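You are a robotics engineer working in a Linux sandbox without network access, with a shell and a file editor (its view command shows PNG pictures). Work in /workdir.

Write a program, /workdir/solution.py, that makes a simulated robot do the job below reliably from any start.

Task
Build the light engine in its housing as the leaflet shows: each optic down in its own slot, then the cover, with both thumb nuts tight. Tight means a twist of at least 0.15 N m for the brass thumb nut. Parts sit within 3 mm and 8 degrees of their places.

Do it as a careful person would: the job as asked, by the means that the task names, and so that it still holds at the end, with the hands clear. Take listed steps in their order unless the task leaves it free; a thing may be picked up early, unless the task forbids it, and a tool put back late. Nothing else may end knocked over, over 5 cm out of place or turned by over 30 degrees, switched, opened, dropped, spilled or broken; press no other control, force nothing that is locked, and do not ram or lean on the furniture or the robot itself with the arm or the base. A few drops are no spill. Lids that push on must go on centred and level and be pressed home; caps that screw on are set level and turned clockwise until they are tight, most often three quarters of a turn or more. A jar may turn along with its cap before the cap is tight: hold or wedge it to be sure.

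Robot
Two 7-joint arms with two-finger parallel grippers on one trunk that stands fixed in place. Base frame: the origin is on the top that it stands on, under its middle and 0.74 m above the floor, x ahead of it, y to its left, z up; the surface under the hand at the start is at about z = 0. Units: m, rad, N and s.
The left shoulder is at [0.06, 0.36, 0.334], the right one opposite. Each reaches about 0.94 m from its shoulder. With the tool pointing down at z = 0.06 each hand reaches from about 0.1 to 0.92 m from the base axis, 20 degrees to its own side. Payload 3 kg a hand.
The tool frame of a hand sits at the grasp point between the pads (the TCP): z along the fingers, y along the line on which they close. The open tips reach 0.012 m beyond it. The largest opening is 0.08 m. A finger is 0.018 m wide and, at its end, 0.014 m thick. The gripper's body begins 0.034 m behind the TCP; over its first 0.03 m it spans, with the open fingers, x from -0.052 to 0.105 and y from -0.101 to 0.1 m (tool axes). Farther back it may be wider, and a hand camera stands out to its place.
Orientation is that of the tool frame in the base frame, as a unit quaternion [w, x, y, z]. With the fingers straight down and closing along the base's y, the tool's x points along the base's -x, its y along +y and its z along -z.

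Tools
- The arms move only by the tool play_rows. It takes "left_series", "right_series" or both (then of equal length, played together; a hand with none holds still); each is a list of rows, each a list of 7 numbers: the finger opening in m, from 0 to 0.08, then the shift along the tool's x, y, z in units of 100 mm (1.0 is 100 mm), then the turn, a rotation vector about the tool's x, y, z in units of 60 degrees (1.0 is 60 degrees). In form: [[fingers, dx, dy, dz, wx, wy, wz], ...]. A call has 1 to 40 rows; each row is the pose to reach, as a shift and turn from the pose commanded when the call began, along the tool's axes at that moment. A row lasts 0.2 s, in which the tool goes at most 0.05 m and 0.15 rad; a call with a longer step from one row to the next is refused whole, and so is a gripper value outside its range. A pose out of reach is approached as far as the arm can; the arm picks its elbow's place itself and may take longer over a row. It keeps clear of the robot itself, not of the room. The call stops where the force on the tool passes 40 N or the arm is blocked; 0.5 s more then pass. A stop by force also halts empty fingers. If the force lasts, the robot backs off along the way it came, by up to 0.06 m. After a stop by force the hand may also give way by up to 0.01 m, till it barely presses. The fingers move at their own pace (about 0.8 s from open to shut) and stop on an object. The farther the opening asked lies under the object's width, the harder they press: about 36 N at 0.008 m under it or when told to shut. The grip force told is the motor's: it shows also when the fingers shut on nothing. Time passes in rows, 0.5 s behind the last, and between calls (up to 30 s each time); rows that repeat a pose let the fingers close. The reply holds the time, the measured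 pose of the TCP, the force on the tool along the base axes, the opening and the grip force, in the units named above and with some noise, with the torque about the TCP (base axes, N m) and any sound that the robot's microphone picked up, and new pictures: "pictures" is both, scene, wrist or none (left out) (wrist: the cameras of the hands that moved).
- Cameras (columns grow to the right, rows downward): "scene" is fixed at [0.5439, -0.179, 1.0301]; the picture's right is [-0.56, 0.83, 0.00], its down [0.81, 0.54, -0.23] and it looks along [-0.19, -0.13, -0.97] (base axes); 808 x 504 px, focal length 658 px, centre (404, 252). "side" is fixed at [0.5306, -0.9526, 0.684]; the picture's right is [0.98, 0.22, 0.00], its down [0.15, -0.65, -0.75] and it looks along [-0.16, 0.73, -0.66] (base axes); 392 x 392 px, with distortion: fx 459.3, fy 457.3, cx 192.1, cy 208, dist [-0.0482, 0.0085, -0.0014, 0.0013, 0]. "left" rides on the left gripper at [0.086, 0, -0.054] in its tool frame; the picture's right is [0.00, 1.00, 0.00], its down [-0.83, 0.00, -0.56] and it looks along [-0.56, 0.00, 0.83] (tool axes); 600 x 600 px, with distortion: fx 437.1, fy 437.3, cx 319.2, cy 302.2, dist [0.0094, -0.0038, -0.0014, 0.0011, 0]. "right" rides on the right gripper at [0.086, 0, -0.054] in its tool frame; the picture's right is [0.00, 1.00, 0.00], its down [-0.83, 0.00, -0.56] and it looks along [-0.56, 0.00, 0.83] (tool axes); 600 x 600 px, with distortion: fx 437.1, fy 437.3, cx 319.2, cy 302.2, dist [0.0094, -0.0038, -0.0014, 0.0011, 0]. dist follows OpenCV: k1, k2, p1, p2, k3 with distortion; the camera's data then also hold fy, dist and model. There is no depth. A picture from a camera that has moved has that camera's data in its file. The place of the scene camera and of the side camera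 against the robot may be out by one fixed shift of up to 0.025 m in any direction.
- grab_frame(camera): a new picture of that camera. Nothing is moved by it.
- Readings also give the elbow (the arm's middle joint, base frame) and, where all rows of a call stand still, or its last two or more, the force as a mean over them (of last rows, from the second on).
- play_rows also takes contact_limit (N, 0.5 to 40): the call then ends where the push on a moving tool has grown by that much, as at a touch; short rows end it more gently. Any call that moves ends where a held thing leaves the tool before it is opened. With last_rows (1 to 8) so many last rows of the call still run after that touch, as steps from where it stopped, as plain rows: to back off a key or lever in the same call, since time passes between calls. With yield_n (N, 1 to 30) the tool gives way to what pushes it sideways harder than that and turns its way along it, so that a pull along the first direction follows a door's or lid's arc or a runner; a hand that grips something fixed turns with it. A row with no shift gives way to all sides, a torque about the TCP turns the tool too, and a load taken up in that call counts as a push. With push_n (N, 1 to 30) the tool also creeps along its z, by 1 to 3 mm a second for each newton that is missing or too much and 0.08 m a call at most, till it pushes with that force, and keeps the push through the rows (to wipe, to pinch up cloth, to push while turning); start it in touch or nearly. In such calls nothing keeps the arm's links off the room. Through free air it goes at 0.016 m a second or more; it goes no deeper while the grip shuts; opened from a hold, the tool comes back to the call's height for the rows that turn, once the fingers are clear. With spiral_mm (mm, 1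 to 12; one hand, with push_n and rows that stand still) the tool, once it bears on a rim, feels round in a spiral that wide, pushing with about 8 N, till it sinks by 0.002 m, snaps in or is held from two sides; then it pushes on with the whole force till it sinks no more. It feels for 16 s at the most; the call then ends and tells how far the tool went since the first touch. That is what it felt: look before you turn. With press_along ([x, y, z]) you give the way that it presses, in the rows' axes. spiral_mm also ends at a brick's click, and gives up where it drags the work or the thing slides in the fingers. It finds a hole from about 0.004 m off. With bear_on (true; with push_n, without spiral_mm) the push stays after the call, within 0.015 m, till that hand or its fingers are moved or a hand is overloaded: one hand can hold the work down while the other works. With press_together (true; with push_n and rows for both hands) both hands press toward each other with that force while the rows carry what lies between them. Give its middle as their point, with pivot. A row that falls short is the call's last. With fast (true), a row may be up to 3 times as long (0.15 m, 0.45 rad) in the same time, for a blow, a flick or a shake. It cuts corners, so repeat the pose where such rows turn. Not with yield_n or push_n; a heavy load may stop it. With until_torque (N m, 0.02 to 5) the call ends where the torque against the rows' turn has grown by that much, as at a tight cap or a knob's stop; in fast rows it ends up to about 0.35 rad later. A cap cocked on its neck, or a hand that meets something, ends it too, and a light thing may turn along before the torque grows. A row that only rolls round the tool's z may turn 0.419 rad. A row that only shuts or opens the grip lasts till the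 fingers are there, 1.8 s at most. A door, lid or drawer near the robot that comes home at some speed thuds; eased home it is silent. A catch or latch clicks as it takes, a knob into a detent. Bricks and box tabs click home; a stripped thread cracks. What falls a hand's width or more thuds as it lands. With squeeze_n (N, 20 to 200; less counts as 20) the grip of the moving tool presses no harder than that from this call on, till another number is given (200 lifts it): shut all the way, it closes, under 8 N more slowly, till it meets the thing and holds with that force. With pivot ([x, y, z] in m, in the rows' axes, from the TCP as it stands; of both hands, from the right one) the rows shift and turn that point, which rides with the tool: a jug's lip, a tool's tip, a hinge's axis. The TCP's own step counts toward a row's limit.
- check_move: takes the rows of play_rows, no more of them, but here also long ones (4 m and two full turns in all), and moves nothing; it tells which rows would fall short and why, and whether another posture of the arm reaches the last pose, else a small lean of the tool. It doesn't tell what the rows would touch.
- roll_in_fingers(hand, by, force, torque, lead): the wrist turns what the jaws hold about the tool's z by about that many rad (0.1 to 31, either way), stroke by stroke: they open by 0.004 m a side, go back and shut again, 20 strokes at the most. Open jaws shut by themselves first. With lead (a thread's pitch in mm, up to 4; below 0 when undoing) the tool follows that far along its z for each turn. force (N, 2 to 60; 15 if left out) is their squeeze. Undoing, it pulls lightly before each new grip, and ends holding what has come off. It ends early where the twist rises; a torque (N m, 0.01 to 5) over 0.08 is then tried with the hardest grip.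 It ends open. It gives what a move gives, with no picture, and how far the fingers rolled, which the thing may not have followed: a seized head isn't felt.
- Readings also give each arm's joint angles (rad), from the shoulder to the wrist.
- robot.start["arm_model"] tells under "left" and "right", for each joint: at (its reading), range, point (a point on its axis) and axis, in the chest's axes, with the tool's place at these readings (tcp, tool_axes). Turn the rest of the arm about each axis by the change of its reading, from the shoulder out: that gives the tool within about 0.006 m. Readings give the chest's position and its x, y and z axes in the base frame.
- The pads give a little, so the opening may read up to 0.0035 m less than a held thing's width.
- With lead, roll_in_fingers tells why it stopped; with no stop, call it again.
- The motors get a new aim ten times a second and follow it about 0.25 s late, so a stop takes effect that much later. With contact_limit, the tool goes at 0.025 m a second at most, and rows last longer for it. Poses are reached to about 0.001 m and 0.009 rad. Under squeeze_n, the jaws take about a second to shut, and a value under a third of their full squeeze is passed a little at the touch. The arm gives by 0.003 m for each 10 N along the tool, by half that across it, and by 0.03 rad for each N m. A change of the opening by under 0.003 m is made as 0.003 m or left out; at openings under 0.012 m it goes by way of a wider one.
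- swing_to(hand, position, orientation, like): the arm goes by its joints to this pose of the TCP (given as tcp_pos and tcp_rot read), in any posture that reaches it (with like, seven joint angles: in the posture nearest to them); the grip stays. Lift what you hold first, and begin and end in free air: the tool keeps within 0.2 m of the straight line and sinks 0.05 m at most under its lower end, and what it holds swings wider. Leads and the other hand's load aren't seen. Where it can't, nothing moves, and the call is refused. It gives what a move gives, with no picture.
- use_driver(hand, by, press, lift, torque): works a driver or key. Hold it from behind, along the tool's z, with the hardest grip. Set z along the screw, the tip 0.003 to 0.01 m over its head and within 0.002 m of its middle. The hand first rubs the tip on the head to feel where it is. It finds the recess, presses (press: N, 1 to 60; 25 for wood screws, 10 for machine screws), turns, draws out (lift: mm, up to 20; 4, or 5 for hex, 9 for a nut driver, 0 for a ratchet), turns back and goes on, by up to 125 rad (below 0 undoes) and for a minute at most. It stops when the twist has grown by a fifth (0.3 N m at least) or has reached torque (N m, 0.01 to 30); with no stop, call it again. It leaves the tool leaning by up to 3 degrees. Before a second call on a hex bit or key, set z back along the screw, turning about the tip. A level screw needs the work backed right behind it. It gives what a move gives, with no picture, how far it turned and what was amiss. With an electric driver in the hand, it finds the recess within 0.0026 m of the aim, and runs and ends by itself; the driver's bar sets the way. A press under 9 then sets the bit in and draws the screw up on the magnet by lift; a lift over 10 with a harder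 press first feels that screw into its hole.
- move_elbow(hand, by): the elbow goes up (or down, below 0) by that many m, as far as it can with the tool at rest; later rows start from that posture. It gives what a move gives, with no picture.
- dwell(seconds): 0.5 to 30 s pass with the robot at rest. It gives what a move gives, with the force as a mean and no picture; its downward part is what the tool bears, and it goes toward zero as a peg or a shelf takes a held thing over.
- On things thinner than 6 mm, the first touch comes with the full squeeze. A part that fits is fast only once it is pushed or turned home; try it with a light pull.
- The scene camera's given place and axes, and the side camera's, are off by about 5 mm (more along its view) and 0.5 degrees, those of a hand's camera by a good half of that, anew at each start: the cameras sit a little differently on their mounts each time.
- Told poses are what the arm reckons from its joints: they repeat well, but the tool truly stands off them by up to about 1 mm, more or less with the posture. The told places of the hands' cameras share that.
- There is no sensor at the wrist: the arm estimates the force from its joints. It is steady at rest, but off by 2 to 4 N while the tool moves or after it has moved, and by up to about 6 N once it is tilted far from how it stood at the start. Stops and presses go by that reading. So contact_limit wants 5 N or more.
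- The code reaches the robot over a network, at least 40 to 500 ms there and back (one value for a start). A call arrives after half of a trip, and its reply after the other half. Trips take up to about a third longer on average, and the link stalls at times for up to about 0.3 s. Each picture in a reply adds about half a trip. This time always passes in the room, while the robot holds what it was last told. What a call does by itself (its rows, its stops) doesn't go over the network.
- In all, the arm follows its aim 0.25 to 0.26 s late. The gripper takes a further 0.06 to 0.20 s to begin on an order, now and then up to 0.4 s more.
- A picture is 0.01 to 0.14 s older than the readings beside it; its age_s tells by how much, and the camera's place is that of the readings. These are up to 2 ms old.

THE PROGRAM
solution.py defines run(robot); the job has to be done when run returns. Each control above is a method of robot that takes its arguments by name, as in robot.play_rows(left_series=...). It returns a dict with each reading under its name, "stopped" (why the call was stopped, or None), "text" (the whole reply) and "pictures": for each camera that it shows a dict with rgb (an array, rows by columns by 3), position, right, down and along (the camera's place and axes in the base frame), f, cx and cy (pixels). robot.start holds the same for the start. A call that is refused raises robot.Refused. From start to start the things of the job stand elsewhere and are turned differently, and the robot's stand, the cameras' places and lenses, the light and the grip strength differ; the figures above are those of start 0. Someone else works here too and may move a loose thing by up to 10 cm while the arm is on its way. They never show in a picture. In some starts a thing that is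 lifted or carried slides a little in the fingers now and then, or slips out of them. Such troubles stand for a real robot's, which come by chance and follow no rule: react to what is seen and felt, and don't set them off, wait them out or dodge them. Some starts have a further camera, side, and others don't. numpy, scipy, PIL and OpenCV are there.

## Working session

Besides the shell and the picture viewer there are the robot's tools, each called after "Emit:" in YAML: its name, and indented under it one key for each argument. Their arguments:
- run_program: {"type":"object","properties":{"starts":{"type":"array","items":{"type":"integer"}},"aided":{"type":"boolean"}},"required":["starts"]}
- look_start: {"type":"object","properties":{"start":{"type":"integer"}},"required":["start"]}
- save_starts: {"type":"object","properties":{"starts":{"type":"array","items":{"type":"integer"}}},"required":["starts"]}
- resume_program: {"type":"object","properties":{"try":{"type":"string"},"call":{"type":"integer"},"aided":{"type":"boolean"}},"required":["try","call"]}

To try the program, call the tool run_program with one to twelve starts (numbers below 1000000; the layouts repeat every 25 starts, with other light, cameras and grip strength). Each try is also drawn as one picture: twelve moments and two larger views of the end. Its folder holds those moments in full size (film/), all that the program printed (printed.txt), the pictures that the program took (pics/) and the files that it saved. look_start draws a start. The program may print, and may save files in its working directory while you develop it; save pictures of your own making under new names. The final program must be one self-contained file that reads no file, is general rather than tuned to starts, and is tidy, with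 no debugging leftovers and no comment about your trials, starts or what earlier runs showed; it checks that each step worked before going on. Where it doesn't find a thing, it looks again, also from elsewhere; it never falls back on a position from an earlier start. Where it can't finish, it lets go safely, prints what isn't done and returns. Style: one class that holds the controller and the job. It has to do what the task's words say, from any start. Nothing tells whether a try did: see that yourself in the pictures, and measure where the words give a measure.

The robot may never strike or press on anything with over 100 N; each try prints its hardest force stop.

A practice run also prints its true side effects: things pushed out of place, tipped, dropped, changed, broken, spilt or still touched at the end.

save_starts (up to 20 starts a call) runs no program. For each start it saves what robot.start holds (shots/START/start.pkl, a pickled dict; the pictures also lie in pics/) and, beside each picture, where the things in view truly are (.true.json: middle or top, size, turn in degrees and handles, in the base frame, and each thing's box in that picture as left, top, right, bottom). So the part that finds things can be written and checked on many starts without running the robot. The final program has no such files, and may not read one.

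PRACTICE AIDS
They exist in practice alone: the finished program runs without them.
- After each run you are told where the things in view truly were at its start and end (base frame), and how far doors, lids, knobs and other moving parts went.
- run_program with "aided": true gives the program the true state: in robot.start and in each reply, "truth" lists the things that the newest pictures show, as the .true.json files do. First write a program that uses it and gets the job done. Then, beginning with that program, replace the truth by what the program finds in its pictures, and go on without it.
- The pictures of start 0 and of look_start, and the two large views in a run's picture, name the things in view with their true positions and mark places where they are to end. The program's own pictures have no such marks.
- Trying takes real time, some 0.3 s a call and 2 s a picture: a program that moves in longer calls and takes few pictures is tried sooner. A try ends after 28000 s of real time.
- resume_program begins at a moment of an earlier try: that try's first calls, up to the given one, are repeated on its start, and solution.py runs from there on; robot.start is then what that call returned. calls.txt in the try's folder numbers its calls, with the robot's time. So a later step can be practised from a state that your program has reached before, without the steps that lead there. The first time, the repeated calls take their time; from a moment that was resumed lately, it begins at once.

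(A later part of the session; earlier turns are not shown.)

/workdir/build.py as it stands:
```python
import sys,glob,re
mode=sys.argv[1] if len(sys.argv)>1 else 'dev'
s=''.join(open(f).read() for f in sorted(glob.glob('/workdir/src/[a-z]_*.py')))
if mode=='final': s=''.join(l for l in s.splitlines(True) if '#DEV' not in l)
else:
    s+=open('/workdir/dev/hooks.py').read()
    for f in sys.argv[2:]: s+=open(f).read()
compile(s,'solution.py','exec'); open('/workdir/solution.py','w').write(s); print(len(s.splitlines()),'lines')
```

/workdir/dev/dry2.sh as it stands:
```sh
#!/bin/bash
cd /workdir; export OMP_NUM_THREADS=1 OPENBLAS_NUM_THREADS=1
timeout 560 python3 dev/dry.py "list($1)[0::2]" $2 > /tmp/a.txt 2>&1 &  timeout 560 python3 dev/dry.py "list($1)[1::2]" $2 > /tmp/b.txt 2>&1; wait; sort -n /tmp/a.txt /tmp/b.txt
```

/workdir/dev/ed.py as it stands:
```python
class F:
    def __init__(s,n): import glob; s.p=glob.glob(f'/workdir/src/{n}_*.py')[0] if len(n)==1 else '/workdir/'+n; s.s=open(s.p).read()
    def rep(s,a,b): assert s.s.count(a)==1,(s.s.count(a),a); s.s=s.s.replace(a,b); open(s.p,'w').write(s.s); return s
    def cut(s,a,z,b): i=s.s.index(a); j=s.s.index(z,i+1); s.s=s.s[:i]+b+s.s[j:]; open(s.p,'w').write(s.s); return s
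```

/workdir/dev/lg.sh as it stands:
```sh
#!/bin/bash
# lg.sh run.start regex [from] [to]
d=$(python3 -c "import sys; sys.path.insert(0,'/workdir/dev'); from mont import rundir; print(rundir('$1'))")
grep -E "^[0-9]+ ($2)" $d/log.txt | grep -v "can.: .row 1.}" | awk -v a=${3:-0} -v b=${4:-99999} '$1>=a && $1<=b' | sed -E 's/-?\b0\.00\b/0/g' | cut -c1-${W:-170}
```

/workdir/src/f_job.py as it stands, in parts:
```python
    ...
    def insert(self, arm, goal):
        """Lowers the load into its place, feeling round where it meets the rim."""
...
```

```bash
cd /workdir && W=190 dev/lg.sh 38.42 "STEP|SETBACK|found|STOP s|extra|END|REFUSED|CRASH|option|takes|unroll|unwind|unwound|eased|elbow|nut |roll|housing" | head -60
```

```text
1 STEP prism
1 STEP red panel
1 STEP green panel
1 STEP blue panel
1 STEP mirror
1 STEP mirror
1 STEP mirror
1 STEP relay lens
1 STEP pink splitter
1 STEP yellow splitter
1 STEP lens array
1 STEP lens array
1 STEP ultraviolet filter
1 STEP condenser
1 STEP converter
1 STEP objective
1 STEP nut
1 unwind [2.751, 1.307, -1.511, 2.765, 1.525, 1.304, 2.073] [-288.91 143.68 -243.16]
1 elbow right [2.751, 1.307, -1.511, 2.765, 1.525, 1.304, 2.073] 404.03 [-482.51 -307.95 413.12]
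4 eased [2.812, 1.255, -1.728, 2.773, 1.316, 1.332, 0.976] [268.10 -85.40 167.20 | 179.80 -0.36 126.61]
7 unwound [0.234, -0.468, -0.421, 2.372, -0.208, 1.213, 0.18]
7 takes nut 0 77
9 option right nut 61.11 [0 0 23.75 | 180.00 -43.00 165.00] 22.00 [86, 320, 24, -141, 43, -4] [69, 261, 24, -69, 17, 39]
31 found nut slant 0 [-270.46 -28.45 8.33]   
36 option left nut 66.22 [0 0 16.50 | 180.00 0 0] 22 [-79, 485, 17, 100, 0, 0] [-58, 780, 71, -32, 0, 0]
72 option left nut 26.00 [0 0 16.50 | 180.00 0 0] 22 [-79, 485, 17, 100, 0, 0] [-58, 780, 71, -32, 0, 0]
87 housing 0 0 [-1.07 -0.35 -0.03 | -0.07 0.08 -0.12]
103 SETBACK the arm does not get the nut to its place
116 found nut slant 0 [-299.73 180.19 7.46]   
119 elbow left [0.986, -0.71, -0.262, 2.398, -0.136, 1.456, 0.422] 70.77 [-811.51 295.72 624.17]
123 option right nut 18.08 [0 0 16.50 | 180.00 0 60.00] 22 [62, 469, 17, -39, 0, 0] [8, 423, 71, -8, 0, 0]
133 housing 0.99 109 [0.14 0.71 -0.33 | 0 0 0.04]
137 roll 3.14 2  []
138 nut 0.79 202 [-0.71 -1.30 5.83 | 0 0 0] [1.11 1.74 18.91 | 179.96 0.33 -119.92] [0.96, 0.298, -0.702, 2.618, 0.585, 0.349, 2.072]
141 roll 18.50 7  []
142 nut 0.77 195 [-0.98 -1.07 3.33 | 0 0 0] [0.29 0.49 19.60 | 179.96 0.69 -123.63] [1.072, 0.337, -0.799, 2.601, 0.674, 0.387, 2.075]
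145 roll 16.49 8  []
146 nut 0.81 196 [1.16 0.72 1.31 | 0 0 0] [0.22 0.38 16.90 | -179.24 -0.30 25.09] [0.269, 0.222, -0.106, 2.642, 0.049, 0.283, -0.066]
149 roll 15.71 6  []
150 nut 0.76 197 [-0.62 -1.53 1.71 | 0 0 0] [0.20 0.47 17.50 | 180.00 -0.18 -118.43] [0.831, 0.278, -0.586, 2.623, 0.518, 0.321, 2.087]
156 END sim 1725.20 cpu 58.69 wall 295.72
```

View /workdir/runs/038_start42/film.png

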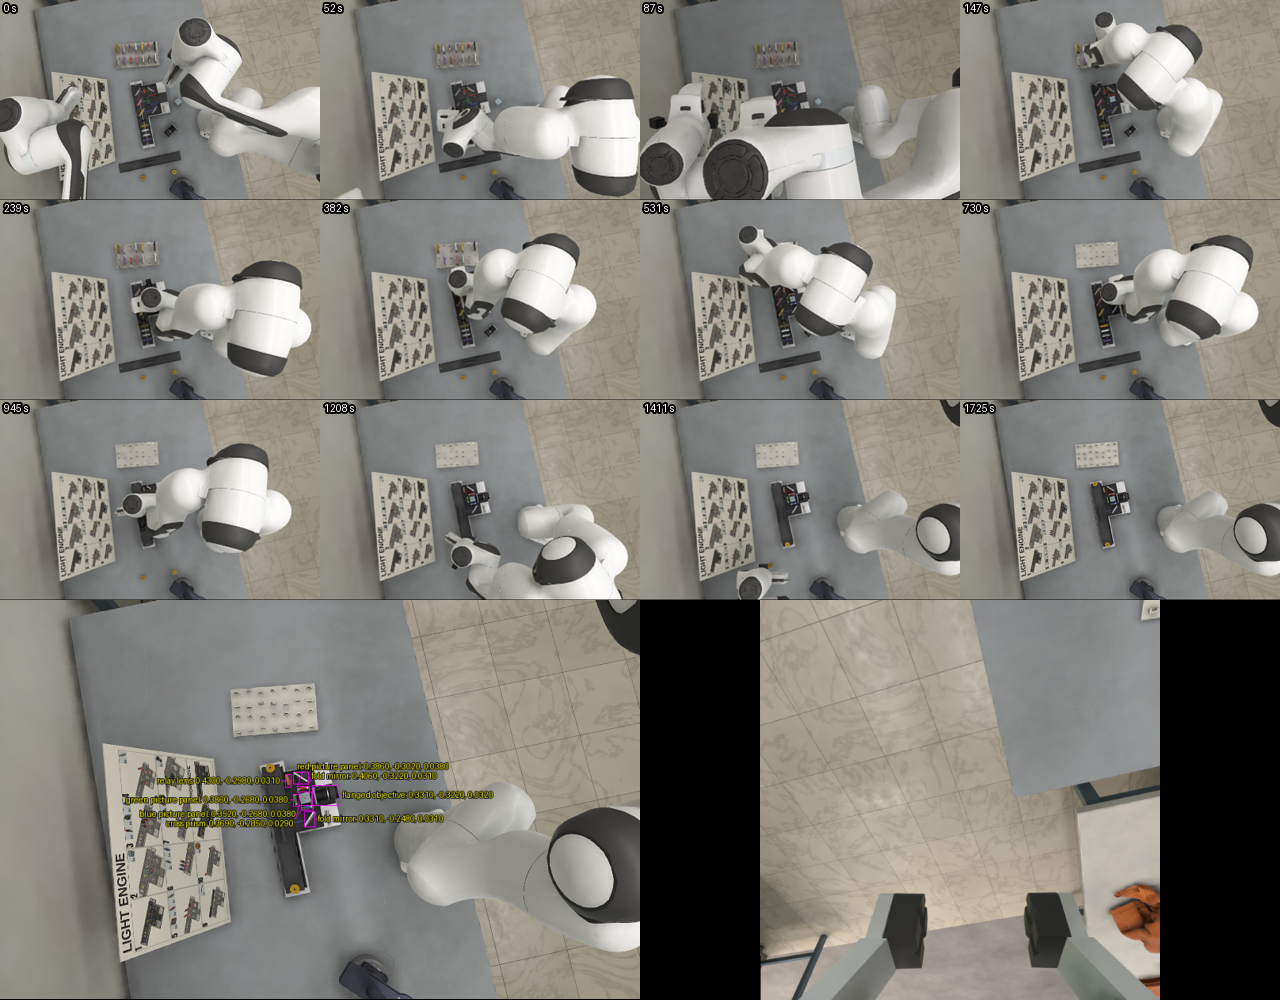

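```bash
cd /workdir && W=210 dev/lg.sh 38.42 ".*" 72 112 | head -40;  W=210 dev/lg.sh 38.42 "STOP|roll|nut " 133 156
```

```text
72 option left nut 26.00 [0 0 16.50 | 180.00 0 0] 22 [-79, 485, 17, 100, 0, 0] [-58, 780, 71, -32, 0, 0]
76 locate nut 0.90 141 [155.21 -115.70 0 | 0 0 156.79] [0.59 0.69 0 | 0 0 0]
80 gripped 22.20 [1.60 0.50 2.70] [-0.31 0.03 -0.40 | 0.14 0.09 0.10]
87 housing 0 0 [-1.07 -0.35 -0.03 | -0.07 0.08 -0.12]
88 lowered 1.70 [-0.46 0.18 -1.71 | -0.36 -0.01 0.27] [1.80 0.20 6.50] [1.011, 1.093, -0.003, 1.007]
90 lowered 1.80 [-0.31 -0.10 -1.81 | 0.21 0.11 0.16] [1.50 0.10 0.50] [1.009, 1.098, -0.003, 0.993]
92 lowered 1.90 [-0.17 0.18 -1.91 | -0.36 -0.01 -0.35] [-0.70 1.40 4.80] [1.009, 1.091, -0.003, 1.009]
95 short (row 12: the arm would meet the robot's body; short by 0.007 m and 0.017 rad; another posture of the arm reaches the las
96 short (row 11: the arm would meet the robot's body; short by 0.015 m and 0.052 rad; another posture of the arm reaches the las
101 STOP touch
101 lowered 0.70 [-0.23 0.10 -0.70 | -0.24 0.32 -0.16] [1.10 -0.20 2.10] [1.061, 0.349, -0.061, 2.73]
103 SETBACK the arm does not get the nut to its place
134 STOP touch
137 roll 3.14 2  []
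138 nut 0.79 202 [-0.71 -1.30 5.83 | 0 0 0] [1.11 1.74 18.91 | 179.96 0.33 -119.92] [0.96, 0.298, -0.702, 2.618, 0.585, 0.349, 2.072]
141 roll 18.50 7  []
142 nut 0.77 195 [-0.98 -1.07 3.33 | 0 0 0] [0.29 0.49 19.60 | 179.96 0.69 -123.63] [1.072, 0.337, -0.799, 2.601, 0.674, 0.387, 2.075]
145 STOP the twist at the wrist rose to the torque asked for
145 roll 16.49 8  []
146 nut 0.81 196 [1.16 0.72 1.31 | 0 0 0] [0.22 0.38 16.90 | -179.24 -0.30 25.09] [0.269, 0.222, -0.106, 2.642, 0.049, 0.283, -0.066]
149 roll 15.71 6  []
150 nut 0.76 197 [-0.62 -1.53 1.71 | 0 0 0] [0.20 0.47 17.50 | 180.00 -0.18 -118.43] [0.831, 0.278, -0.586, 2.623, 0.518, 0.321, 2.087]
```

```bash
cd /workdir && python3 - <<'EOF'
import sys; sys.path.insert(0,'dev')
from ed import F
F('f').rep("(arm.touched or height < 1.5)","(arm.touched or height < 3)")
EOF
dev/dry2.sh "range(25)" 0,7,15,16,17,18 | cut -c1-110; python3 build.py dev
```

```text
0 20s prism>:31 objec>:15 nut>:40
1 9s prism*:35 relay>*:16 relay*:16 objec*:28 nut*:37
2 2s prism:51 objec:57 nut*:14 nut*:39
3 2s objec*:5 cover*:14 nut*:16
4 3s prism*:22 objec*:51 cover*:6 nut*:10 nut*:27
5 3s prism*:25 objec*:28 nut*:30
6 3s nut*:10 nut*:27
7 2s objec*:19 cover*:22 nut*:41
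8 8s prism*:27 objec>*:25 objec*:11 nut*:20 nut*:28
9 3s prism*:22 objec*:35 cover*:7 nut*:48
10 8s objec>:25 nut*:10
11 8s objec>:38 objec*:7 nut*:21
12 8s prism*:28 objec>:30 objec*:39 cover*:27 nut*:10 nut*:29
13 23s objec>:27 objec*:39 cover>*:27 cover*:7 nut*:22 nut>*:17 nut*:10
14 6s prism*:43 objec*:49 nut>*:65 nut*:10 nut*:11
15 3s prism*:22 objec*:20 cover*:16 nut*:13 nut*:27
16 9s objec*:5 cover*:6 nut*:11 nut>*:18 nut*:27
17 8s objec*:39 cover*:24 nut>*:60 nut*:27
18 12s objec>:52 objec*:10 cover*:7 nut*:10 nut>*:27 nut*:28
19 7s objec>:28 cover*:21
20 13s prism*:23 objec>:23 objec*:16 cover*:30 nut>*:27 nut*:27
21 9s objec>:54 objec*:18 cover*:9 nut*:15
22 10s objec*:6 cover*:13 nut*:10 nut>*:25 nut*:28
23 2s objec*:9 cover*:7 nut*:11
24 3s prism*:22 objec*:22 cover*:16
1980 lines
```

Emit:
run_program:
  starts: [25,51,28,29,31,32,33,35,37,41,45,39]

```text
start 25: the program ran to its end; ended at 1699 s after 647 calls; force stops 1, the hardest at 40 N; side effects: none; picture: runs/039_start25/film.png
truly, at the start (base frame, m): ultraviolet filter middle [0.593, -0.366, 0.027], turned -55.0 degrees; lens array middle [0.514, -0.421, 0.027], turned -55.0 degrees; lens array middle [0.578, -0.457, 0.027], turned -55.0 degrees; polarising converter middle [0.657, -0.402, 0.027], turned -55.0 degrees; condenser middle [0.499, -0.512, 0.027], turned -55.0 degrees; yellow colour splitter middle [0.552, -0.475, 0.027], turned -55.0 degrees; pink colour splitter middle [0.54, -0.403, 0.027], turned -55.0 degrees; fold mirror middle [0.462, -0.458, 0.027], turned -55.0 degrees; fold mirror middle [0.631, -0.42, 0.027], turned -55.0 degrees; fold mirror middle [0.619, -0.348, 0.027], turned -55.0 degrees; relay lens middle [0.566, -0.384, 0.027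], turned -55.0 degrees; blue picture panel middle [0.604, -0.438, 0.034], turned -55.0 degrees; green picture panel middle [0.488, -0.439, 0.034], turned -55.0 degrees; red picture panel middle [0.526, -0.493, 0.034], turned -55.0 degrees; cross prism middle [0.211, -0.432, 0.017], turned -13.0 degrees; flanged objective middle [0.327, -0.057, 0.02], turned 4.0 degrees
truly, at the end (base frame, m): ultraviolet filter middle [0.279, -0.1, 0.031], turned 45.0 degrees; lens array middle [0.296, -0.117, 0.031], turned 45.0 degrees; lens array middle [0.313, -0.134, 0.031], turned 45.0 degrees; polarising converter middle [0.33, -0.151, 0.031], turned 45.0 degrees; condenser middle [0.349, -0.169, 0.031], turned 45.0 degrees; yellow colour splitter middle [0.379, -0.2, 0.031], turned -90.0 degrees; pink colour splitter middle [0.417, -0.237, 0.031], turned -90.0 degrees; fold mirror middle [0.331, -0.247, 0.031], turned -90.0 degrees; fold mirror middle [0.454, -0.274, 0.031], turned -90.0 degrees; fold mirror middle [0.406, -0.322, 0.031], turned 0.0 degrees; relay lens middle [0.43, -0.299, 0.031], turned -45.0 degrees; blue picture panel middle [0.352, -0.268, 0.038], turned 45.0 degrees; green picture panel middle [0.386, -0.268, 0.038], turned -45.0 degrees; red picture panel middle [0.386, -0.302, 0.038], turned 45.0 degrees; cross prism middle [0.368, -0.285, 0.029], turned 45.0 degrees; flanged objective middle [0.331, -0.322, 0.032], turned -44.0 degrees
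All optics sit in their slots, the cover is on and both thumb nuts are tight.

start 51: the program ran to its end; ended at 2259 s after 1142 calls; force stops 0; side effects: none; picture: runs/039_start51/film.png
truly, at the start (base frame, m): ultraviolet filter middle [0.179, 0.046, 0.027], turned -137.0 degrees; lens array middle [0.113, 0.116, 0.027], turned -137.0 degrees; lens array middle [0.087, 0.047, 0.027], turned -137.0 degrees; polarising converter middle [0.152, -0.023, 0.027], turned -137.0 degrees; condenser middle [0.021, 0.118, 0.027], turned -137.0 degrees; yellow colour splitter middle [0.065, 0.071, 0.027], turned -137.0 degrees; pink colour splitter middle [0.135, 0.092, 0.027], turned -137.0 degrees; fold mirror middle [0.07, 0.163, 0.027], turned -137.0 degrees; fold mirror middle [0.13, 0.001, 0.027], turned -137.0 degrees; fold mirror middle [0.2, 0.022, 0.027], turned -137.0 degrees; relay lens middle [0.157, 0.069, 0.027], turned -137.0 degrees; blue picture panel middle [0.109, 0.024, 0.034], turned -137.0 degrees; green picture panel middle [0.091, 0.139, 0.034], turned -137.0 degrees; red picture panel middle [0.043, 0.094, 0.034], turned -137.0 degrees; cross prism middle [0.141, 0.218, 0.017], turned -116.0 degrees; flanged objective middle [0.236, 0.38, 0.02], turned -133.0 degrees
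truly, at the end (base frame, m): ultraviolet filter middle [0.466, 0.286, 0.031], turned -45.0 degrees; lens array middle [0.449, 0.269, 0.031], turned 135.0 degrees; lens array middle [0.432, 0.253, 0.031], turned 135.0 degrees; polarising converter middle [0.415, 0.235, 0.031], turned -45.0 degrees; condenser middle [0.397, 0.217, 0.031], turned -45.0 degrees; yellow colour splitter middle [0.367, 0.187, 0.031], turned 180.0 degrees; pink colour splitter middle [0.329, 0.15, 0.031], turned -180.0 degrees; fold mirror middle [0.318, 0.235, 0.031], turned 0.0 degrees; fold mirror middle [0.292, 0.112, 0.031], turned 180.0 degrees; fold mirror middle [0.244, 0.16, 0.031], turned -90.0 degrees; relay lens middle [0.268, 0.136, 0.031], turned -135.0 degrees; blue picture panel middle [0.298, 0.215, 0.038], turned 135.0 degrees; green picture panel middle [0.298, 0.181, 0.038], turned -135.0 degrees; red picture panel middle [0.263, 0.181, 0.038], turned 135.0 degrees; cross prism middle [0.281, 0.197, 0.029], turned 135.0 degrees; flanged objective middle [0.243, 0.235, 0.032], turned -135.0 degrees
All optics sit in their slots, the cover is on and both thumb nuts are tight.

start 28: the program ran to its end; ended at 1396 s after 624 calls; force stops 0; side effects: none; picture: runs/039_start28/film.png
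truly, at the start (base frame, m): ultraviolet filter middle [0.538, -0.34, 0.027], turned -40.0 degrees; lens array middle [0.476, -0.414, 0.027], turned -40.0 degrees; lens array middle [0.547, -0.432, 0.027], turned -40.0 degrees; polarising converter middle [0.609, -0.359, 0.027], turned -40.0 degrees; condenser middle [0.485, -0.505, 0.027], turned -40.0 degrees; yellow colour splitter middle [0.526, -0.456, 0.027], turned -40.0 degrees; pink colour splitter middle [0.496, -0.389, 0.027], turned -40.0 degrees; fold mirror middle [0.435, -0.463, 0.027], turned -40.0 degrees; fold mirror middle [0.588, -0.383, 0.027], turned -40.0 degrees; fold mirror middle [0.558, -0.316, 0.027], turned -40.0 degrees; relay lens middle [0.517, -0.365, 0.027], turned -40.0 degrees; blue picture panel middle [0.568, -0.407, 0.034], turned -40.0 degrees; green picture panel middle [0.455, -0.438, 0.034], turned -40.0 degrees; red picture panel middle [0.506, -0.481, 0.034], turned -40.0 degrees; cross prism middle [0.095, 0.11, 0.017], turned -124.0 degrees; flanged objective middle [0.179, -0.2, 0.02], turned -36.0 degrees
truly, at the end (base frame, m): ultraviolet filter middle [0.279, -0.1, 0.031], turned 45.0 degrees; lens array middle [0.297, -0.117, 0.031], turned 45.0 degrees; lens array middle [0.313, -0.134, 0.031], turned 45.0 degrees; polarising converter middle [0.33, -0.151, 0.031], turned 45.0 degrees; condenser middle [0.349, -0.169, 0.031], turned 45.0 degrees; yellow colour splitter middle [0.379, -0.2, 0.031], turned -90.0 degrees; pink colour splitter middle [0.417, -0.237, 0.031], turned -90.0 degrees; fold mirror middle [0.331, -0.248, 0.031], turned 90.0 degrees; fold mirror middle [0.454, -0.274, 0.031], turned -90.0 degrees; fold mirror middle [0.406, -0.322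, 0.031], turned 0.0 degrees; relay lens middle [0.43, -0.299, 0.031], turned -45.0 degrees; blue picture panel middle [0.351, -0.268, 0.038], turned 45.0 degrees; green picture panel middle [0.385, -0.268, 0.038], turned -45.0 degrees; red picture panel middle [0.385, -0.302, 0.038], turned 45.0 degrees; cross prism middle [0.369, -0.285, 0.029], turned 135.0 degrees; flanged objective middle [0.331, -0.323, 0.032], turned -45.0 degrees
All optics sit in their slots, the cover is on and both thumb nuts are tight.

start 29: the program ran to its end; ended at 1757 s after 801 calls; force stops 1, the hardest at 40 N; side effects: none; picture: runs/039_start29/film.png
truly, at the start (base frame, m): ultraviolet filter middle [0.62, -0.369, 0.027], turned -78.0 degrees; lens array middle [0.526, -0.389, 0.027], turned -78.0 degrees; lens array middle [0.571, -0.447, 0.027], turned -78.0 degrees; polarising converter middle [0.665, -0.428, 0.027], turned -78.0 degrees; condenser middle [0.477, -0.466, 0.027], turned -78.0 degrees; yellow colour splitter middle [0.539, -0.453, 0.027], turned -78.0 degrees; pink colour splitter middle [0.557, -0.382, 0.027], turned -78.0 degrees; fold mirror middle [0.463, -0.402, 0.027], turned -78.0 degrees; fold mirror middle [0.633, -0.434, 0.027], turned -78.0 degrees; fold mirror middle [0.651, -0.363, 0.027], turned -78.0 degrees; relay lens middle [0.589, -0.376, 0.027], turned -78.0 degrees; blue picture panel middle [0.602, -0.441, 0.034], turned -78.0 degrees; green picture panel middle [0.495, -0.395, 0.034], turned -78.0 degrees; red picture panel middle [0.508, -0.46, 0.034], turned -78.0 degrees; cross prism middle [0.163, -0.225, 0.017], turned 178.0 degrees; flanged objective middle [0.256, -0.406, 0.02], turned -94.0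 degrees
truly, at the end (base frame, m): ultraviolet filter middle [0.28, -0.1, 0.031], turned 45.0 degrees; lens array middle [0.297, -0.117, 0.031], turned 45.0 degrees; lens array middle [0.314, -0.134, 0.031], turned 45.0 degrees; polarising converter middle [0.33, -0.151, 0.031], turned 45.0 degrees; condenser middle [0.349, -0.169, 0.031], turned 45.0 degrees; yellow colour splitter middle [0.379, -0.2, 0.031], turned -90.0 degrees; pink colour splitter middle [0.416, -0.237, 0.031], turned -90.0 degrees; fold mirror middle [0.331, -0.247, 0.031], turned -90.0 degrees; fold mirror middle [0.454, -0.275, 0.031], turned -90.0 degrees; fold mirror middle [0.406, -0.322, 0.031], turned 0.0 degrees; relay lens middle [0.43, -0.299, 0.031], turned -45.0 degrees; blue picture panel middle [0.351, -0.268, 0.038], turned -135.0 degrees; green picture panel middle [0.385, -0.268, 0.038], turned -45.0 degrees; red picture panel middle [0.386, -0.302, 0.038], turned -135.0 degrees; cross prism middle [0.369, -0.285, 0.029], turned -135.0 degrees; flanged objective middle [0.331, -0.323, 0.032], turned -45.0 degrees
All optics sit in their slots, the cover is on and both thumb nuts are tight.

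start 31: the program ran to its end; ended at 1247 s after 554 calls; force stops 0; side effects: none; picture: runs/039_start31/film.png
truly, at the start (base frame, m): ultraviolet filter middle [0.555, -0.405, 0.027], turned -40.0 degrees; lens array middle [0.493, -0.478, 0.027], turned -40.0 degrees; lens array middle [0.564, -0.496, 0.027], turned -40.0 degrees; polarising converter middle [0.626, -0.423, 0.027], turned -40.0 degrees; condenser middle [0.502, -0.569, 0.027], turned -40.0 degrees; yellow colour splitter middle [0.543, -0.521, 0.027], turned -40.0 degrees; pink colour splitter middle [0.513, -0.454, 0.027], turned -40.0 degrees; fold mirror middle [0.452, -0.527, 0.027], turned -40.0 degrees; fold mirror middle [0.605, -0.447, 0.027], turned -40.0 degrees; fold mirror middle [0.575, -0.38, 0.027], turned -40.0 degrees; relay lens middle [0.534, -0.429, 0.027], turned -40.0 degrees; blue picture panel middle [0.585, -0.472, 0.034], turned -40.0 degrees; green picture panel middle [0.472, -0.502, 0.034], turned -40.0 degrees; red picture panel middle [0.523, -0.545, 0.034], turned -40.0 degrees; cross prism middle [0.411, -0.114, 0.017], turned -153.0 degrees; flanged objective middle [0.345, -0.046, 0.02], turned 106.0 degrees
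truly, at the end (base frame, m): ultraviolet filter middle [0.279, -0.1, 0.031], turned 45.0 degrees; lens array middle [0.297, -0.117, 0.031], turned 45.0 degrees; lens array middle [0.313, -0.134, 0.031], turned 45.0 degrees; polarising converter middle [0.331, -0.151, 0.031], turned 45.0 degrees; condenser middle [0.349, -0.169, 0.031], turned 45.0 degrees; yellow colour splitter middle [0.379, -0.2, 0.031], turned 90.0 degrees; pink colour splitter middle [0.416, -0.237, 0.031], turned -90.0 degrees; fold mirror middle [0.331, -0.247, 0.031], turned 90.0 degrees; fold mirror middle [0.454, -0.274, 0.031], turned -90.0 degrees; fold mirror middle [0.406, -0.323, 0.031], turned 0.0 degrees; relay lens middle [0.429, -0.298, 0.031], turned -45.0 degrees; blue picture panel middle [0.351, -0.268, 0.038], turned 45.0 degrees; green picture panel middle [0.385, -0.268, 0.038], turned -45.0 degrees; red picture panel middle [0.385, -0.302, 0.038], turned 45.0 degrees; cross prism middle [0.369, -0.285, 0.029], turned -135.0 degrees; flanged objective middle [0.331, -0.323, 0.032], turned -45.0 degrees
All optics sit in their slots, the cover is on and both thumb nuts are tight.

start 32: the program ran to its end; ended at 3605 s after 2080 calls; force stops 0; side effects: none; picture: runs/039_start32/film.png
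truly, at the start (base frame, m): ultraviolet filter middle [0.567, -0.426, 0.027], turned -66.0 degrees; lens array middle [0.48, -0.466, 0.027], turned -66.0 degrees; lens array middle [0.536, -0.513, 0.027], turned -66.0 degrees; polarising converter middle [0.623, -0.473, 0.027], turned -66.0 degrees; condenser middle [0.449, -0.553, 0.027], turned -66.0 degrees; yellow colour splitter middle [0.507, -0.526, 0.027], turned -66.0 degrees; pink colour splitter middle [0.509, -0.453, 0.027], turned -66.0 degrees; fold mirror middle [0.421, -0.493, 0.027], turned -66.0 degrees; fold mirror middle [0.594, -0.486, 0.027], turned -66.0 degrees; fold mirror middle [0.596, -0.413, 0.027], turned -66.0 degrees; relay lens middle [0.538, -0.44, 0.027], turned -66.0 degrees; blue picture panel middle [0.565, -0.5, 0.034], turned -66.0 degrees; green picture panel middle [0.45, -0.479, 0.034], turned -66.0 degrees; red picture panel middle [0.478, -0.539, 0.034], turned -66.0 degrees; cross prism middle [0.317, -0.425, 0.017], turned 119.0 degrees; flanged objective middle [0.275, -0.362, 0.02], turned 3.0 degrees
truly, at the end (base frame, m): ultraviolet filter middle [-0.026, -0.126, 0.003], turned -43.0 degrees; lens array middle [-0.051, -0.154, 0.003], turned -43.0 degrees; lens array middle [0.313, -0.133, 0.031], turned 45.0 degrees; polarising converter middle [0.623, -0.473, 0.027], turned -65.0 degrees; condenser middle [0.449, -0.553, 0.027], turned -65.0 degrees; yellow colour splitter middle [0.379, -0.2, 0.031], turned -90.0 degrees; pink colour splitter middle [0.416, -0.237, 0.031], turned -90.0 degrees; fold mirror middle [0.331, -0.248, 0.031], turned -90.0 degrees; fold mirror middle [0.454, -0.275, 0.031], turned -90.0 degrees; fold mirror middle [0.405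, -0.323, 0.031], turned 0.0 degrees; relay lens middle [0.43, -0.299, 0.031], turned -45.0 degrees; blue picture panel middle [0.351, -0.268, 0.038], turned 45.0 degrees; green picture panel middle [0.385, -0.268, 0.038], turned -45.0 degrees; red picture panel middle [0.385, -0.302, 0.038], turned 45.0 degrees; cross prism middle [0.369, -0.285, 0.029], turned 135.0 degrees; flanged objective middle [0.275, -0.362, 0.02], turned 3.0 degrees
Stopped: no hand can get at the ultraviolet filter. Not done: ultraviolet filter, condenser, converter, objective, cover, nut, nut.

start 33: the program ran to its end; ended at 1828 s after 788 calls; force stops 0; side effects: none; picture: runs/039_start33/film.png
truly, at the start (base frame, m): ultraviolet filter middle [0.49, -0.413, 0.027], turned -18.0 degrees; lens array middle [0.461, -0.504, 0.027], turned -18.0 degrees; lens array middle [0.534, -0.494, 0.027], turned -18.0 degrees; polarising converter middle [0.563, -0.403, 0.027], turned -18.0 degrees; condenser middle [0.504, -0.585, 0.027], turned -18.0 degrees; yellow colour splitter middle [0.524, -0.525, 0.027], turned -18.0 degrees; pink colour splitter middle [0.471, -0.474, 0.027], turned -18.0 degrees; fold mirror middle [0.442, -0.565, 0.027], turned -18.0 degrees; fold mirror middle [0.553, -0.433, 0.027], turned -18.0 degrees; fold mirror middle [0.5, -0.383, 0.027], turned -18.0 degrees; relay lens middle [0.481, -0.443, 0.027], turned -18.0 degrees; blue picture panel middle [0.543, -0.464, 0.034], turned -18.0 degrees; green picture panel middle [0.451, -0.535, 0.034], turned -18.0 degrees; red picture panel middle [0.514, -0.555, 0.034], turned -18.0 degrees; cross prism middle [0.223, -0.371, 0.017], turned -132.0 degrees; flanged objective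 middle [0.204, -0.148, 0.02], turned 62.0 degrees
truly, at the end (base frame, m): ultraviolet filter middle [0.279, -0.1, 0.031], turned 45.0 degrees; lens array middle [0.297, -0.117, 0.031], turned 45.0 degrees; lens array middle [0.313, -0.134, 0.031], turned 45.0 degrees; polarising converter middle [0.33, -0.151, 0.031], turned 44.0 degrees; condenser middle [0.349, -0.169, 0.031], turned 45.0 degrees; yellow colour splitter middle [0.379, -0.199, 0.031], turned 90.0 degrees; pink colour splitter middle [0.417, -0.237, 0.031], turned 90.0 degrees; fold mirror middle [0.331, -0.247, 0.031], turned 90.0 degrees; fold mirror middle [0.454, -0.275, 0.031], turned 90.0 degrees; fold mirror middle [0.406, -0.323, 0.031], turned 0.0 degrees; relay lens middle [0.429, -0.298, 0.031], turned -45.0 degrees; blue picture panel middle [0.352, -0.268, 0.038], turned 45.0 degrees; green picture panel middle [0.385, -0.268, 0.038], turned -45.0 degrees; red picture panel middle [0.385, -0.302, 0.038], turned 45.0 degrees; cross prism middle [0.369, -0.285, 0.029], turned -44.0 degrees; flanged objective middle [0.331, -0.323, 0.032], turned -45.0 degrees
All optics sit in their slots, the cover is on and both thumb nuts are tight.

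start 35: the program ran to its end; ended at 1410 s after 573 calls; force stops 0; side effects: none; picture: runs/039_start35/film.png
truly, at the start (base frame, m): ultraviolet filter middle [0.493, -0.424, 0.027], turned -30.0 degrees; lens array middle [0.445, -0.507, 0.027], turned -30.0 degrees; lens array middle [0.518, -0.512, 0.027], turned -30.0 degrees; polarising converter middle [0.566, -0.43, 0.027], turned -30.0 degrees; condenser middle [0.469, -0.595, 0.027], turned -30.0 degrees; yellow colour splitter middle [0.502, -0.54, 0.027], turned -30.0 degrees; pink colour splitter middle [0.461, -0.479, 0.027], turned -30.0 degrees; fold mirror middle [0.412, -0.562, 0.027], turned -30.0 degrees; fold mirror middle [0.55, -0.457, 0.027], turned -30.0 degrees; fold mirror middle [0.509, -0.396, 0.027], turned -30.0 degrees; relay lens middle [0.477, -0.452, 0.027], turned -30.0 degrees; blue picture panel middle [0.534, -0.485, 0.034], turned -30.0 degrees; green picture panel middle [0.429, -0.534, 0.034], turned -30.0 degrees; red picture panel middle [0.485, -0.568, 0.034], turned -30.0 degrees; cross prism middle [0.476, -0.157, 0.017], turned -77.0 degrees; flanged objective middle [0.329, -0.444, 0.02], turned 22.0 degrees
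truly, at the end (base frame, m): ultraviolet filter middle [0.279, -0.1, 0.031], turned 45.0 degrees; lens array middle [0.296, -0.117, 0.031], turned 45.0 degrees; lens array middle [0.313, -0.134, 0.031], turned 45.0 degrees; polarising converter middle [0.331, -0.151, 0.031], turned 45.0 degrees; condenser middle [0.349, -0.169, 0.031], turned 45.0 degrees; yellow colour splitter middle [0.379, -0.2, 0.031], turned 90.0 degrees; pink colour splitter middle [0.416, -0.237, 0.031], turned 90.0 degrees; fold mirror middle [0.331, -0.247, 0.031], turned 90.0 degrees; fold mirror middle [0.454, -0.275, 0.031], turned -90.0 degrees; fold mirror middle [0.406, -0.323, 0.031], turned 0.0 degrees; relay lens middle [0.43, -0.299, 0.031], turned -45.0 degrees; blue picture panel middle [0.352, -0.268, 0.038], turned 45.0 degrees; green picture panel middle [0.386, -0.268, 0.038], turned -45.0 degrees; red picture panel middle [0.385, -0.302, 0.038], turned 45.0 degrees; cross prism middle [0.369, -0.285, 0.029], turned -45.0 degrees; flanged objective middle [0.33, -0.322, 0.032], turned -46.0 degrees
All optics sit in their slots, the cover is on and both thumb nuts are tight.

start 37: the program ran to its end; ended at 1805 s after 770 calls; force stops 0; side effects: none; picture: runs/039_start37/film.png
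truly, at the start (base frame, m): ultraviolet filter middle [0.592, -0.405, 0.027], turned -62.0 degrees; lens array middle [0.506, -0.45, 0.027], turned -62.0 degrees; lens array middle [0.565, -0.494, 0.027], turned -62.0 degrees; polarising converter middle [0.65, -0.449, 0.027], turned -62.0 degrees; condenser middle [0.48, -0.538, 0.027], turned -62.0 degrees; yellow colour splitter middle [0.537, -0.508, 0.027], turned -62.0 degrees; pink colour splitter middle [0.535, -0.435, 0.027], turned -62.0 degrees; fold mirror middle [0.45, -0.479, 0.027], turned -62.0 degrees; fold mirror middle [0.622, -0.464, 0.027], turned -62.0 degrees; fold mirror middle [0.62, -0.391, 0.027], turned -62.0 degrees; relay lens middle [0.563, -0.42, 0.027], turned -62.0 degrees; blue picture panel middle [0.594, -0.479, 0.034], turned -62.0 degrees; green picture panel middle [0.478, -0.465, 0.034], turned -62.0 degrees; red picture panel middle [0.508, -0.523, 0.034], turned -62.0 degrees; cross prism middle [0.063, -0.209, 0.017], turned -22.0 degrees; flanged objective middle [0.285, -0.497, 0.02], turned 124.0 degrees
truly, at the end (base frame, m): ultraviolet filter middle [0.28, -0.1, 0.031], turned 45.0 degrees; lens array middle [0.297, -0.117, 0.031], turned 45.0 degrees; lens array middle [0.313, -0.133, 0.031], turned 45.0 degrees; polarising converter middle [0.331, -0.151, 0.031], turned 45.0 degrees; condenser middle [0.349, -0.17, 0.031], turned -135.0 degrees; yellow colour splitter middle [0.379, -0.199, 0.031], turned -90.0 degrees; pink colour splitter middle [0.417, -0.237, 0.031], turned -90.0 degrees; fold mirror middle [0.331, -0.248, 0.031], turned -90.0 degrees; fold mirror middle [0.454, -0.275, 0.031], turned -90.0 degrees; fold mirror middle [0.405, -0.323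, 0.031], turned 0.0 degrees; relay lens middle [0.43, -0.299, 0.031], turned -45.0 degrees; blue picture panel middle [0.352, -0.268, 0.038], turned 45.0 degrees; green picture panel middle [0.386, -0.268, 0.038], turned -45.0 degrees; red picture panel middle [0.386, -0.302, 0.038], turned 45.0 degrees; cross prism middle [0.369, -0.285, 0.029], turned -45.0 degrees; flanged objective middle [0.331, -0.323, 0.032], turned -45.0 degrees
All optics sit in their slots, the cover is on and both thumb nuts are tight.

start 41: the program ran to its end; ended at 1864 s after 819 calls; force stops 0; side effects: none; picture: runs/039_start41/film.png
truly, at the start (base frame, m): ultraviolet filter middle [0.641, -0.342, 0.027], turned -54.0 degrees; lens array middle [0.564, -0.399, 0.027], turned -54.0 degrees; lens array middle [0.629, -0.434, 0.027], turned -54.0 degrees; polarising converter middle [0.706, -0.376, 0.027], turned -54.0 degrees; condenser middle [0.552, -0.491, 0.027], turned -54.0 degrees; yellow colour splitter middle [0.603, -0.453, 0.027], turned -54.0 degrees; pink colour splitter middle [0.59, -0.38, 0.027], turned -54.0 degrees; fold mirror middle [0.513, -0.437, 0.027], turned -54.0 degrees; fold mirror middle [0.681, -0.395, 0.027], turned -54.0 degrees; fold mirror middle [0.667, -0.323, 0.027], turned -54.0 degrees; relay lens middle [0.616, -0.361, 0.027], turned -54.0 degrees; blue picture panel middle [0.655, -0.415, 0.034], turned -54.0 degrees; green picture panel middle [0.538, -0.418, 0.034], turned -54.0 degrees; red picture panel middle [0.578, -0.472, 0.034], turned -54.0 degrees; cross prism middle [0.117, 0.001, 0.017], turned -44.0 degrees; flanged objective middle [0.172, -0.243, 0.02], turned -49.0 degrees
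truly, at the end (base frame, m): ultraviolet filter middle [0.28, -0.1, 0.031], turned 45.0 degrees; lens array middle [0.296, -0.117, 0.031], turned 45.0 degrees; lens array middle [0.313, -0.134, 0.031], turned 46.0 degrees; polarising converter middle [0.33, -0.15, 0.031], turned 45.0 degrees; condenser middle [0.349, -0.169, 0.031], turned 46.0 degrees; yellow colour splitter middle [0.379, -0.199, 0.031], turned -90.0 degrees; pink colour splitter middle [0.416, -0.237, 0.031], turned -90.0 degrees; fold mirror middle [0.331, -0.247, 0.031], turned -89.0 degrees; fold mirror middle [0.454, -0.275, 0.031], turned -90.0 degrees; fold mirror middle [0.406, -0.323, 0.031], turned 0.0 degrees; relay lens middle [0.43, -0.299, 0.031], turned -45.0 degrees; blue picture panel middle [0.351, -0.268, 0.038], turned 45.0 degrees; green picture panel middle [0.386, -0.268, 0.038], turned -45.0 degrees; red picture panel middle [0.386, -0.302, 0.038], turned 45.0 degrees; cross prism middle [0.369, -0.285, 0.029], turned -135.0 degrees; flanged objective middle [0.331, -0.323, 0.032], turned -45.0 degrees
All optics sit in their slots, the cover is on and both thumb nuts are tight.

start 45: the program ran to its end; ended at 1506 s after 662 calls; force stops 0; side effects: none; picture: runs/039_start45/film.png
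truly, at the start (base frame, m): ultraviolet filter middle [0.554, -0.346, 0.027], turned -36.0 degrees; lens array middle [0.497, -0.424, 0.027], turned -36.0 degrees; lens array middle [0.57, -0.436, 0.027], turned -36.0 degrees; polarising converter middle [0.626, -0.359, 0.027], turned -36.0 degrees; condenser middle [0.513, -0.514, 0.027], turned -36.0 degrees; yellow colour splitter middle [0.551, -0.462, 0.027], turned -36.0 degrees; pink colour splitter middle [0.516, -0.398, 0.027], turned -36.0 degrees; fold mirror middle [0.46, -0.476, 0.027], turned -36.0 degrees; fold mirror middle [0.607, -0.385, 0.027], turned -36.0 degrees; fold mirror middle [0.572, -0.32, 0.027], turned -36.0 degrees; relay lens middle [0.535, -0.372, 0.027], turned -36.0 degrees; blue picture panel middle [0.588, -0.41, 0.034], turned -36.0 degrees; green picture panel middle [0.479, -0.45, 0.034], turned -36.0 degrees; red picture panel middle [0.532, -0.488, 0.034], turned -36.0 degrees; cross prism middle [0.209, -0.331, 0.017], turned 3.0 degrees; flanged objective middle [0.476, -0.178, 0.02], turned -134.0 degrees
truly, at the end (base frame, m): ultraviolet filter middle [0.28, -0.1, 0.031], turned 45.0 degrees; lens array middle [0.296, -0.117, 0.031], turned 45.0 degrees; lens array middle [0.313, -0.134, 0.031], turned 45.0 degrees; polarising converter middle [0.33, -0.151, 0.031], turned 45.0 degrees; condenser middle [0.348, -0.169, 0.031], turned 45.0 degrees; yellow colour splitter middle [0.379, -0.199, 0.031], turned 90.0 degrees; pink colour splitter middle [0.417, -0.237, 0.031], turned -90.0 degrees; fold mirror middle [0.331, -0.247, 0.031], turned 90.0 degrees; fold mirror middle [0.454, -0.275, 0.031], turned -90.0 degrees; fold mirror middle [0.406, -0.323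, 0.031], turned 0.0 degrees; relay lens middle [0.43, -0.298, 0.031], turned -45.0 degrees; blue picture panel middle [0.352, -0.268, 0.038], turned 45.0 degrees; green picture panel middle [0.385, -0.268, 0.038], turned -45.0 degrees; red picture panel middle [0.385, -0.302, 0.038], turned 45.0 degrees; cross prism middle [0.368, -0.285, 0.029], turned 45.0 degrees; flanged objective middle [0.331, -0.323, 0.032], turned -45.0 degrees
All optics sit in their slots, the cover is on and both thumb nuts are tight.

start 39: the program ran to its end; ended at 3037 s after 1276 calls; force stops 0; side effects: none; picture: runs/039_start39/film.png
truly, at the start (base frame, m): ultraviolet filter middle [0.582, -0.378, 0.027], turned -78.0 degrees; lens array middle [0.488, -0.397, 0.027], turned -78.0 degrees; lens array middle [0.533, -0.455, 0.027], turned -78.0 degrees; polarising converter middle [0.627, -0.436, 0.027], turned -78.0 degrees; condenser middle [0.439, -0.475, 0.027], turned -78.0 degrees; yellow colour splitter middle [0.501, -0.462, 0.027], turned -78.0 degrees; pink colour splitter middle [0.519, -0.391, 0.027], turned -78.0 degrees; fold mirror middle [0.425, -0.411, 0.027], turned -78.0 degrees; fold mirror middle [0.595, -0.442, 0.027], turned -78.0 degrees; fold mirror middle [0.613, -0.371, 0.027], turned -78.0 degrees; relay lens middle [0.55, -0.384, 0.027], turned -78.0 degrees; blue picture panel middle [0.564, -0.449, 0.034], turned -78.0 degrees; green picture panel middle [0.456, -0.404, 0.034], turned -78.0 degrees; red picture panel middle [0.47, -0.468, 0.034], turned -78.0 degrees; cross prism middle [0.229, -0.416, 0.017], turned 65.0 degrees; flanged objective middle [0.161, -0.246, 0.02], turned -81.0 degrees
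truly, at the end (base frame, m): ultraviolet filter middle [0.244, -0.064, 0.031], turned 45.0 degrees; lens array middle [0.261, -0.082, 0.031], turned 45.0 degrees; lens array middle [0.278, -0.098, 0.031], turned 45.0 degrees; polarising converter middle [0.295, -0.115, 0.031], turned 45.0 degrees; condenser middle [0.313, -0.134, 0.031], turned 45.0 degrees; yellow colour splitter middle [0.343, -0.164, 0.031], turned -90.0 degrees; pink colour splitter middle [0.381, -0.202, 0.031], turned -90.0 degrees; fold mirror middle [0.296, -0.212, 0.031], turned -90.0 degrees; fold mirror middle [0.419, -0.239, 0.031], turned -90.0 degrees; fold mirror middle [0.37, -0.287, 0.031], turned 0.0 degrees; relay lens middle [0.394, -0.264, 0.031], turned -45.0 degrees; blue picture panel middle [0.316, -0.233, 0.038], turned -135.0 degrees; green picture panel middle [0.35, -0.233, 0.038], turned -45.0 degrees; red picture panel middle [0.35, -0.267, 0.038], turned -135.0 degrees; cross prism middle [0.333, -0.25, 0.029], turned 45.0 degrees; flanged objective middle [0.296, -0.287, 0.032], turned -45.0 degrees
Stopped: no hand can get at the nut. Not done: nut.
```

```bash
cd /workdir; W=170 dev/lg.sh 39.32 "STEP|SETBACK|found|STOP s|extra|END|REFUSED|CRASH|option" | awk '/STEP yellow/{f=1} f' | head -50
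```

```text
763 STEP yellow splitter
765 option right yellow splitter 20.95 [0 0 29.00 | -180.00 0 -90.00] 42 [-20, 477, 37, 0, 0, 0] [27, 357, 41, -72, 0, 0]
784 STEP lens array
786 option right lens array 17.19 [0 0 29.00 | -180.00 0 -90.00] 36 [-14, 432, 37, -6, 0, 0] [46, 338, 41, 44, 0, 0]
803 STEP lens array
805 option right lens array 17.44 [0 0 29.00 | -180.00 0 -90.00] 36 [-18, 499, 37, -2, 0, 0] [42, 339, 41, 48, 0, 0]
812 STOP stopped in row 7 (right hand): the held thing left the tool; the commanded pose is now the measured one
814 SETBACK the lens array slipped out of the fingers
823 found lens array slant 0 [278.52 -42.97 26.98] holder  
825 option right lens array 32.11 [0 0 29.00 | -180.00 0 -90.00] 36 [-18, 499, 37, -2, 0, 0] [42, 339, 41, 48, 0, 0]
842 STEP ultraviolet filter
844 option right ultraviolet filter 17.36 [0 0 29.00 | -180.00 0 -90.00] 36 [-7, 510, 37, -13, 0, 0] [50, 340, 41, 40, 0, 0]
861 STOP stopped in row 8 (right hand): the held thing left the tool; the commanded pose is now the measured one
863 SETBACK the ultraviolet filter slipped out of the fingers
881 found ultraviolet filter slant 40 [-183.31 68.37 39.07]   
889 option right ultraviolet filter 63.94 [0 2.08 44.72 | 180.00 -25.17 -90.00] 36.00 [46, 339, 61, 45, 15, 0] [113, 243, 45, -98, 20, 15]
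978 found ultraviolet filter slant 92 [-394.30 -153.62 4.10]   
980 option left ultraviolet filter 72.36 [16.53 -13.29 19.00 | 90.00 0 -130.79] 38.00 [-98, 488, 20, 110, -40, 16] [-58, 277, 16, 43, 1, 49]
986 extra {'left hand out of reach, approached as far as the arm can': "row 2 (row 2: the arm would meet the robot's body; short by 0.004 m and 0.035 rad)"}
994 SETBACK the fingers did not close on the ultraviolet filter
1032 found ultraviolet filter slant 90 [-391.84 -164.91 1.33]   
1053 option left cover 14.96 [0 0 19.00 | 180.00 0 90.00] 70.00 [-71, 406, 19, 66, 0, 0] [-49, 434, 19, 4, 0, 0]
1086 found cover slant 0 [-240.20 210.92 8.87]   
1112 SETBACK no hand can get at the ultraviolet filter
1147 found ultraviolet filter slant 90 [-390.90 -163.71 1.33]   
1165 option left ultraviolet filter 55.69 [-5.00 -13.50 19.00 | 90.00 0 -152.00] 38.00 [-100, 490, 16, 103, -24, 15] [-79, 482, 16, 94, -21, 18]
1177 SETBACK the fingers did not close on the ultraviolet filter
1213 found ultraviolet filter slant 90 [-391.02 -163.82 1.33]   
1269 SETBACK no hand can get at the ultraviolet filter
1368 found ultraviolet filter slant 90 [-391.02 -164.92 1.33]   
1392 SETBACK no hand can get at the ultraviolet filter
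1488 found ultraviolet filter slant 90 [-391.20 -165.20 1.33]   
1511 SETBACK no hand can get at the ultraviolet filter
1596 found ultraviolet filter slant 90 [-391.71 -165.17 1.33]   
1620 SETBACK no hand can get at the ultraviolet filter
1696 found ultraviolet filter slant 90 [-391.27 -164.60 1.33]   
1721 SETBACK no hand can get at the ultraviolet filter
1814 found ultraviolet filter slant 90 [-391.09 -164.97 1.33]   
1838 SETBACK no hand can get at the ultraviolet filter
1931 found ultraviolet filter slant 90 [-391.07 -164.99 1.33]   
1957 SETBACK no hand can get at the ultraviolet filter
2050 found ultraviolet filter slant 90 [-391.27 -165.17 1.33]   
2073 SETBACK no hand can get at the ultraviolet filter
2080 END sim 3605.00 cpu 1818.24 wall 353.48
```

```bash
cd /workdir && W=170 dev/lg.sh 39.39 "STEP|SETBACK|found|STOP s|extra|END|REFUSED|CRASH|option|nut |roll" | awk '/STEP cover/{f=1} f' | head -50
```

```text
656 STEP cover
663 option right cover 16.34 [0 0 19.50 | 180.00 0 180.00] 10 [75, 436, 20, 26, 0, 0] [36, 343, 70, 54, 0, 0]
688 STEP nut
696 option left nut 19.86 [0 0 16.50 | 180.00 0 60.00] 22 [-89, 512, 16, 8, 0, 0] [-67, 447, 71, -23, 0, 0]
713 roll 3.14 3  []
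714 nut 0.81 199 [1.07 1.32 6.01 | 0 0 0] [0.27 -0.06 21.78 | -179.84 -0.39 59.88] [0.621, 0.288, 0.487, 2.55, -0.396, 0.367, -0.895]
717 roll 18.50 7  []
718 nut 0.80 201 [0.08 -1.42 3.65 | 0 0 0] [0.58 0.33 21.28 | -179.94 0.03 -102.88] [-0.049, 0.609, 1.082, 2.48, -1.049, 0.625, -3.297]
722 roll 16.21 8  []
723 nut 0.82 195 [1.41 0.75 1.53 | 0 0 0] [0.15 0.01 19.98 | 179.95 0.05 34.30] [0.342, 0.363, 0.728, 2.531, -0.637, 0.408, -1.173]
727 roll 5.06 5  []
728 nut 0.80 198 [1.35 -0.24 1.57 | 0 0 0] [-0.17 0.03 20.28 | 179.92 -0.47 -10.11] [0.3, 0.375, 0.764, 2.529, -0.696, 0.415, -1.901]
733 STEP nut
755 SETBACK no hand can get at the nut
766 found nut slant 0 [-193.17 -180.29 8.29]   
785 SETBACK no hand can get at the nut
802 found nut slant 0 [-193.44 -180.35 8.29]   
822 SETBACK no hand can get at the nut
833 found nut slant 0 [-193.40 -180.22 8.29]   
850 option left nut 98.96 [15.40 -14.56 15.67 | 180.00 25.00 -42.47] 18.00 [-89, 580, 16, 29, -7, -24] [-49, 674, 16, -101, -14, 21]
862 SETBACK the fingers did not close on the nut
876 found nut slant 0 [-192.73 -183.57 8.29]   
897 SETBACK no hand can get at the nut
908 found nut slant 0 [-192.51 -183.47 8.29]   
928 SETBACK no hand can get at the nut
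953 found nut slant 0 [-192.51 -184.08 8.29]   
976 SETBACK no hand can get at the nut
993 found nut slant 0 [-192.45 -183.71 8.29]   
1016 SETBACK no hand can get at the nut
1041 found nut slant 0 [-192.59 -184.13 8.29]   
1058 option left nut 121.09 [18.65 -13.17 19.20 | -180.00 25.00 -34.13] 16.00 [-90, 581, 19, 60, 6, -24] [-49, 676, 19, -101, -14, 21]
1070 SETBACK the fingers did not close on the nut
1106 found nut slant 0 [-189.83 -183.96 8.29]   
1118 option left nut 108.91 [14.63 -15.33 15.68 | -180.00 25.00 -47.10] 18.00 [-89, 584, 16, 44, 0, -25] [-49, 670, 16, -86, -19, 17]
1125 STOP stopped in row 2 (left hand): the arm was blocked (arm near the robot's body); the commanded pose is now the measured one
1126 STOP stopped in row 2 (left hand): the arm was blocked (arm near the robot's body); the commanded pose is now the measured one
1128 SETBACK the fingers did not close on the nut
1161 found nut slant 0 [-189.71 -184.05 8.29]   
1177 SETBACK no hand can get at the nut
1208 found nut slant 0 [-189.91 -183.99 8.29]   
1221 option left nut 112.20 [16.38 -13.42 15.65 | -180.00 25.00 -39.10] 19.00 [-89, 584, 16, 44, 0, -25] [-49, 671, 16, -86, -19, 17]
1232 SETBACK the fingers did not close on the nut
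1265 found nut slant 180 [-187.55 -186.29 12.29]   
1276 SETBACK no hand can get at the nut
1276 END sim 3024.00 cpu 1084.97 wall 302.06
```

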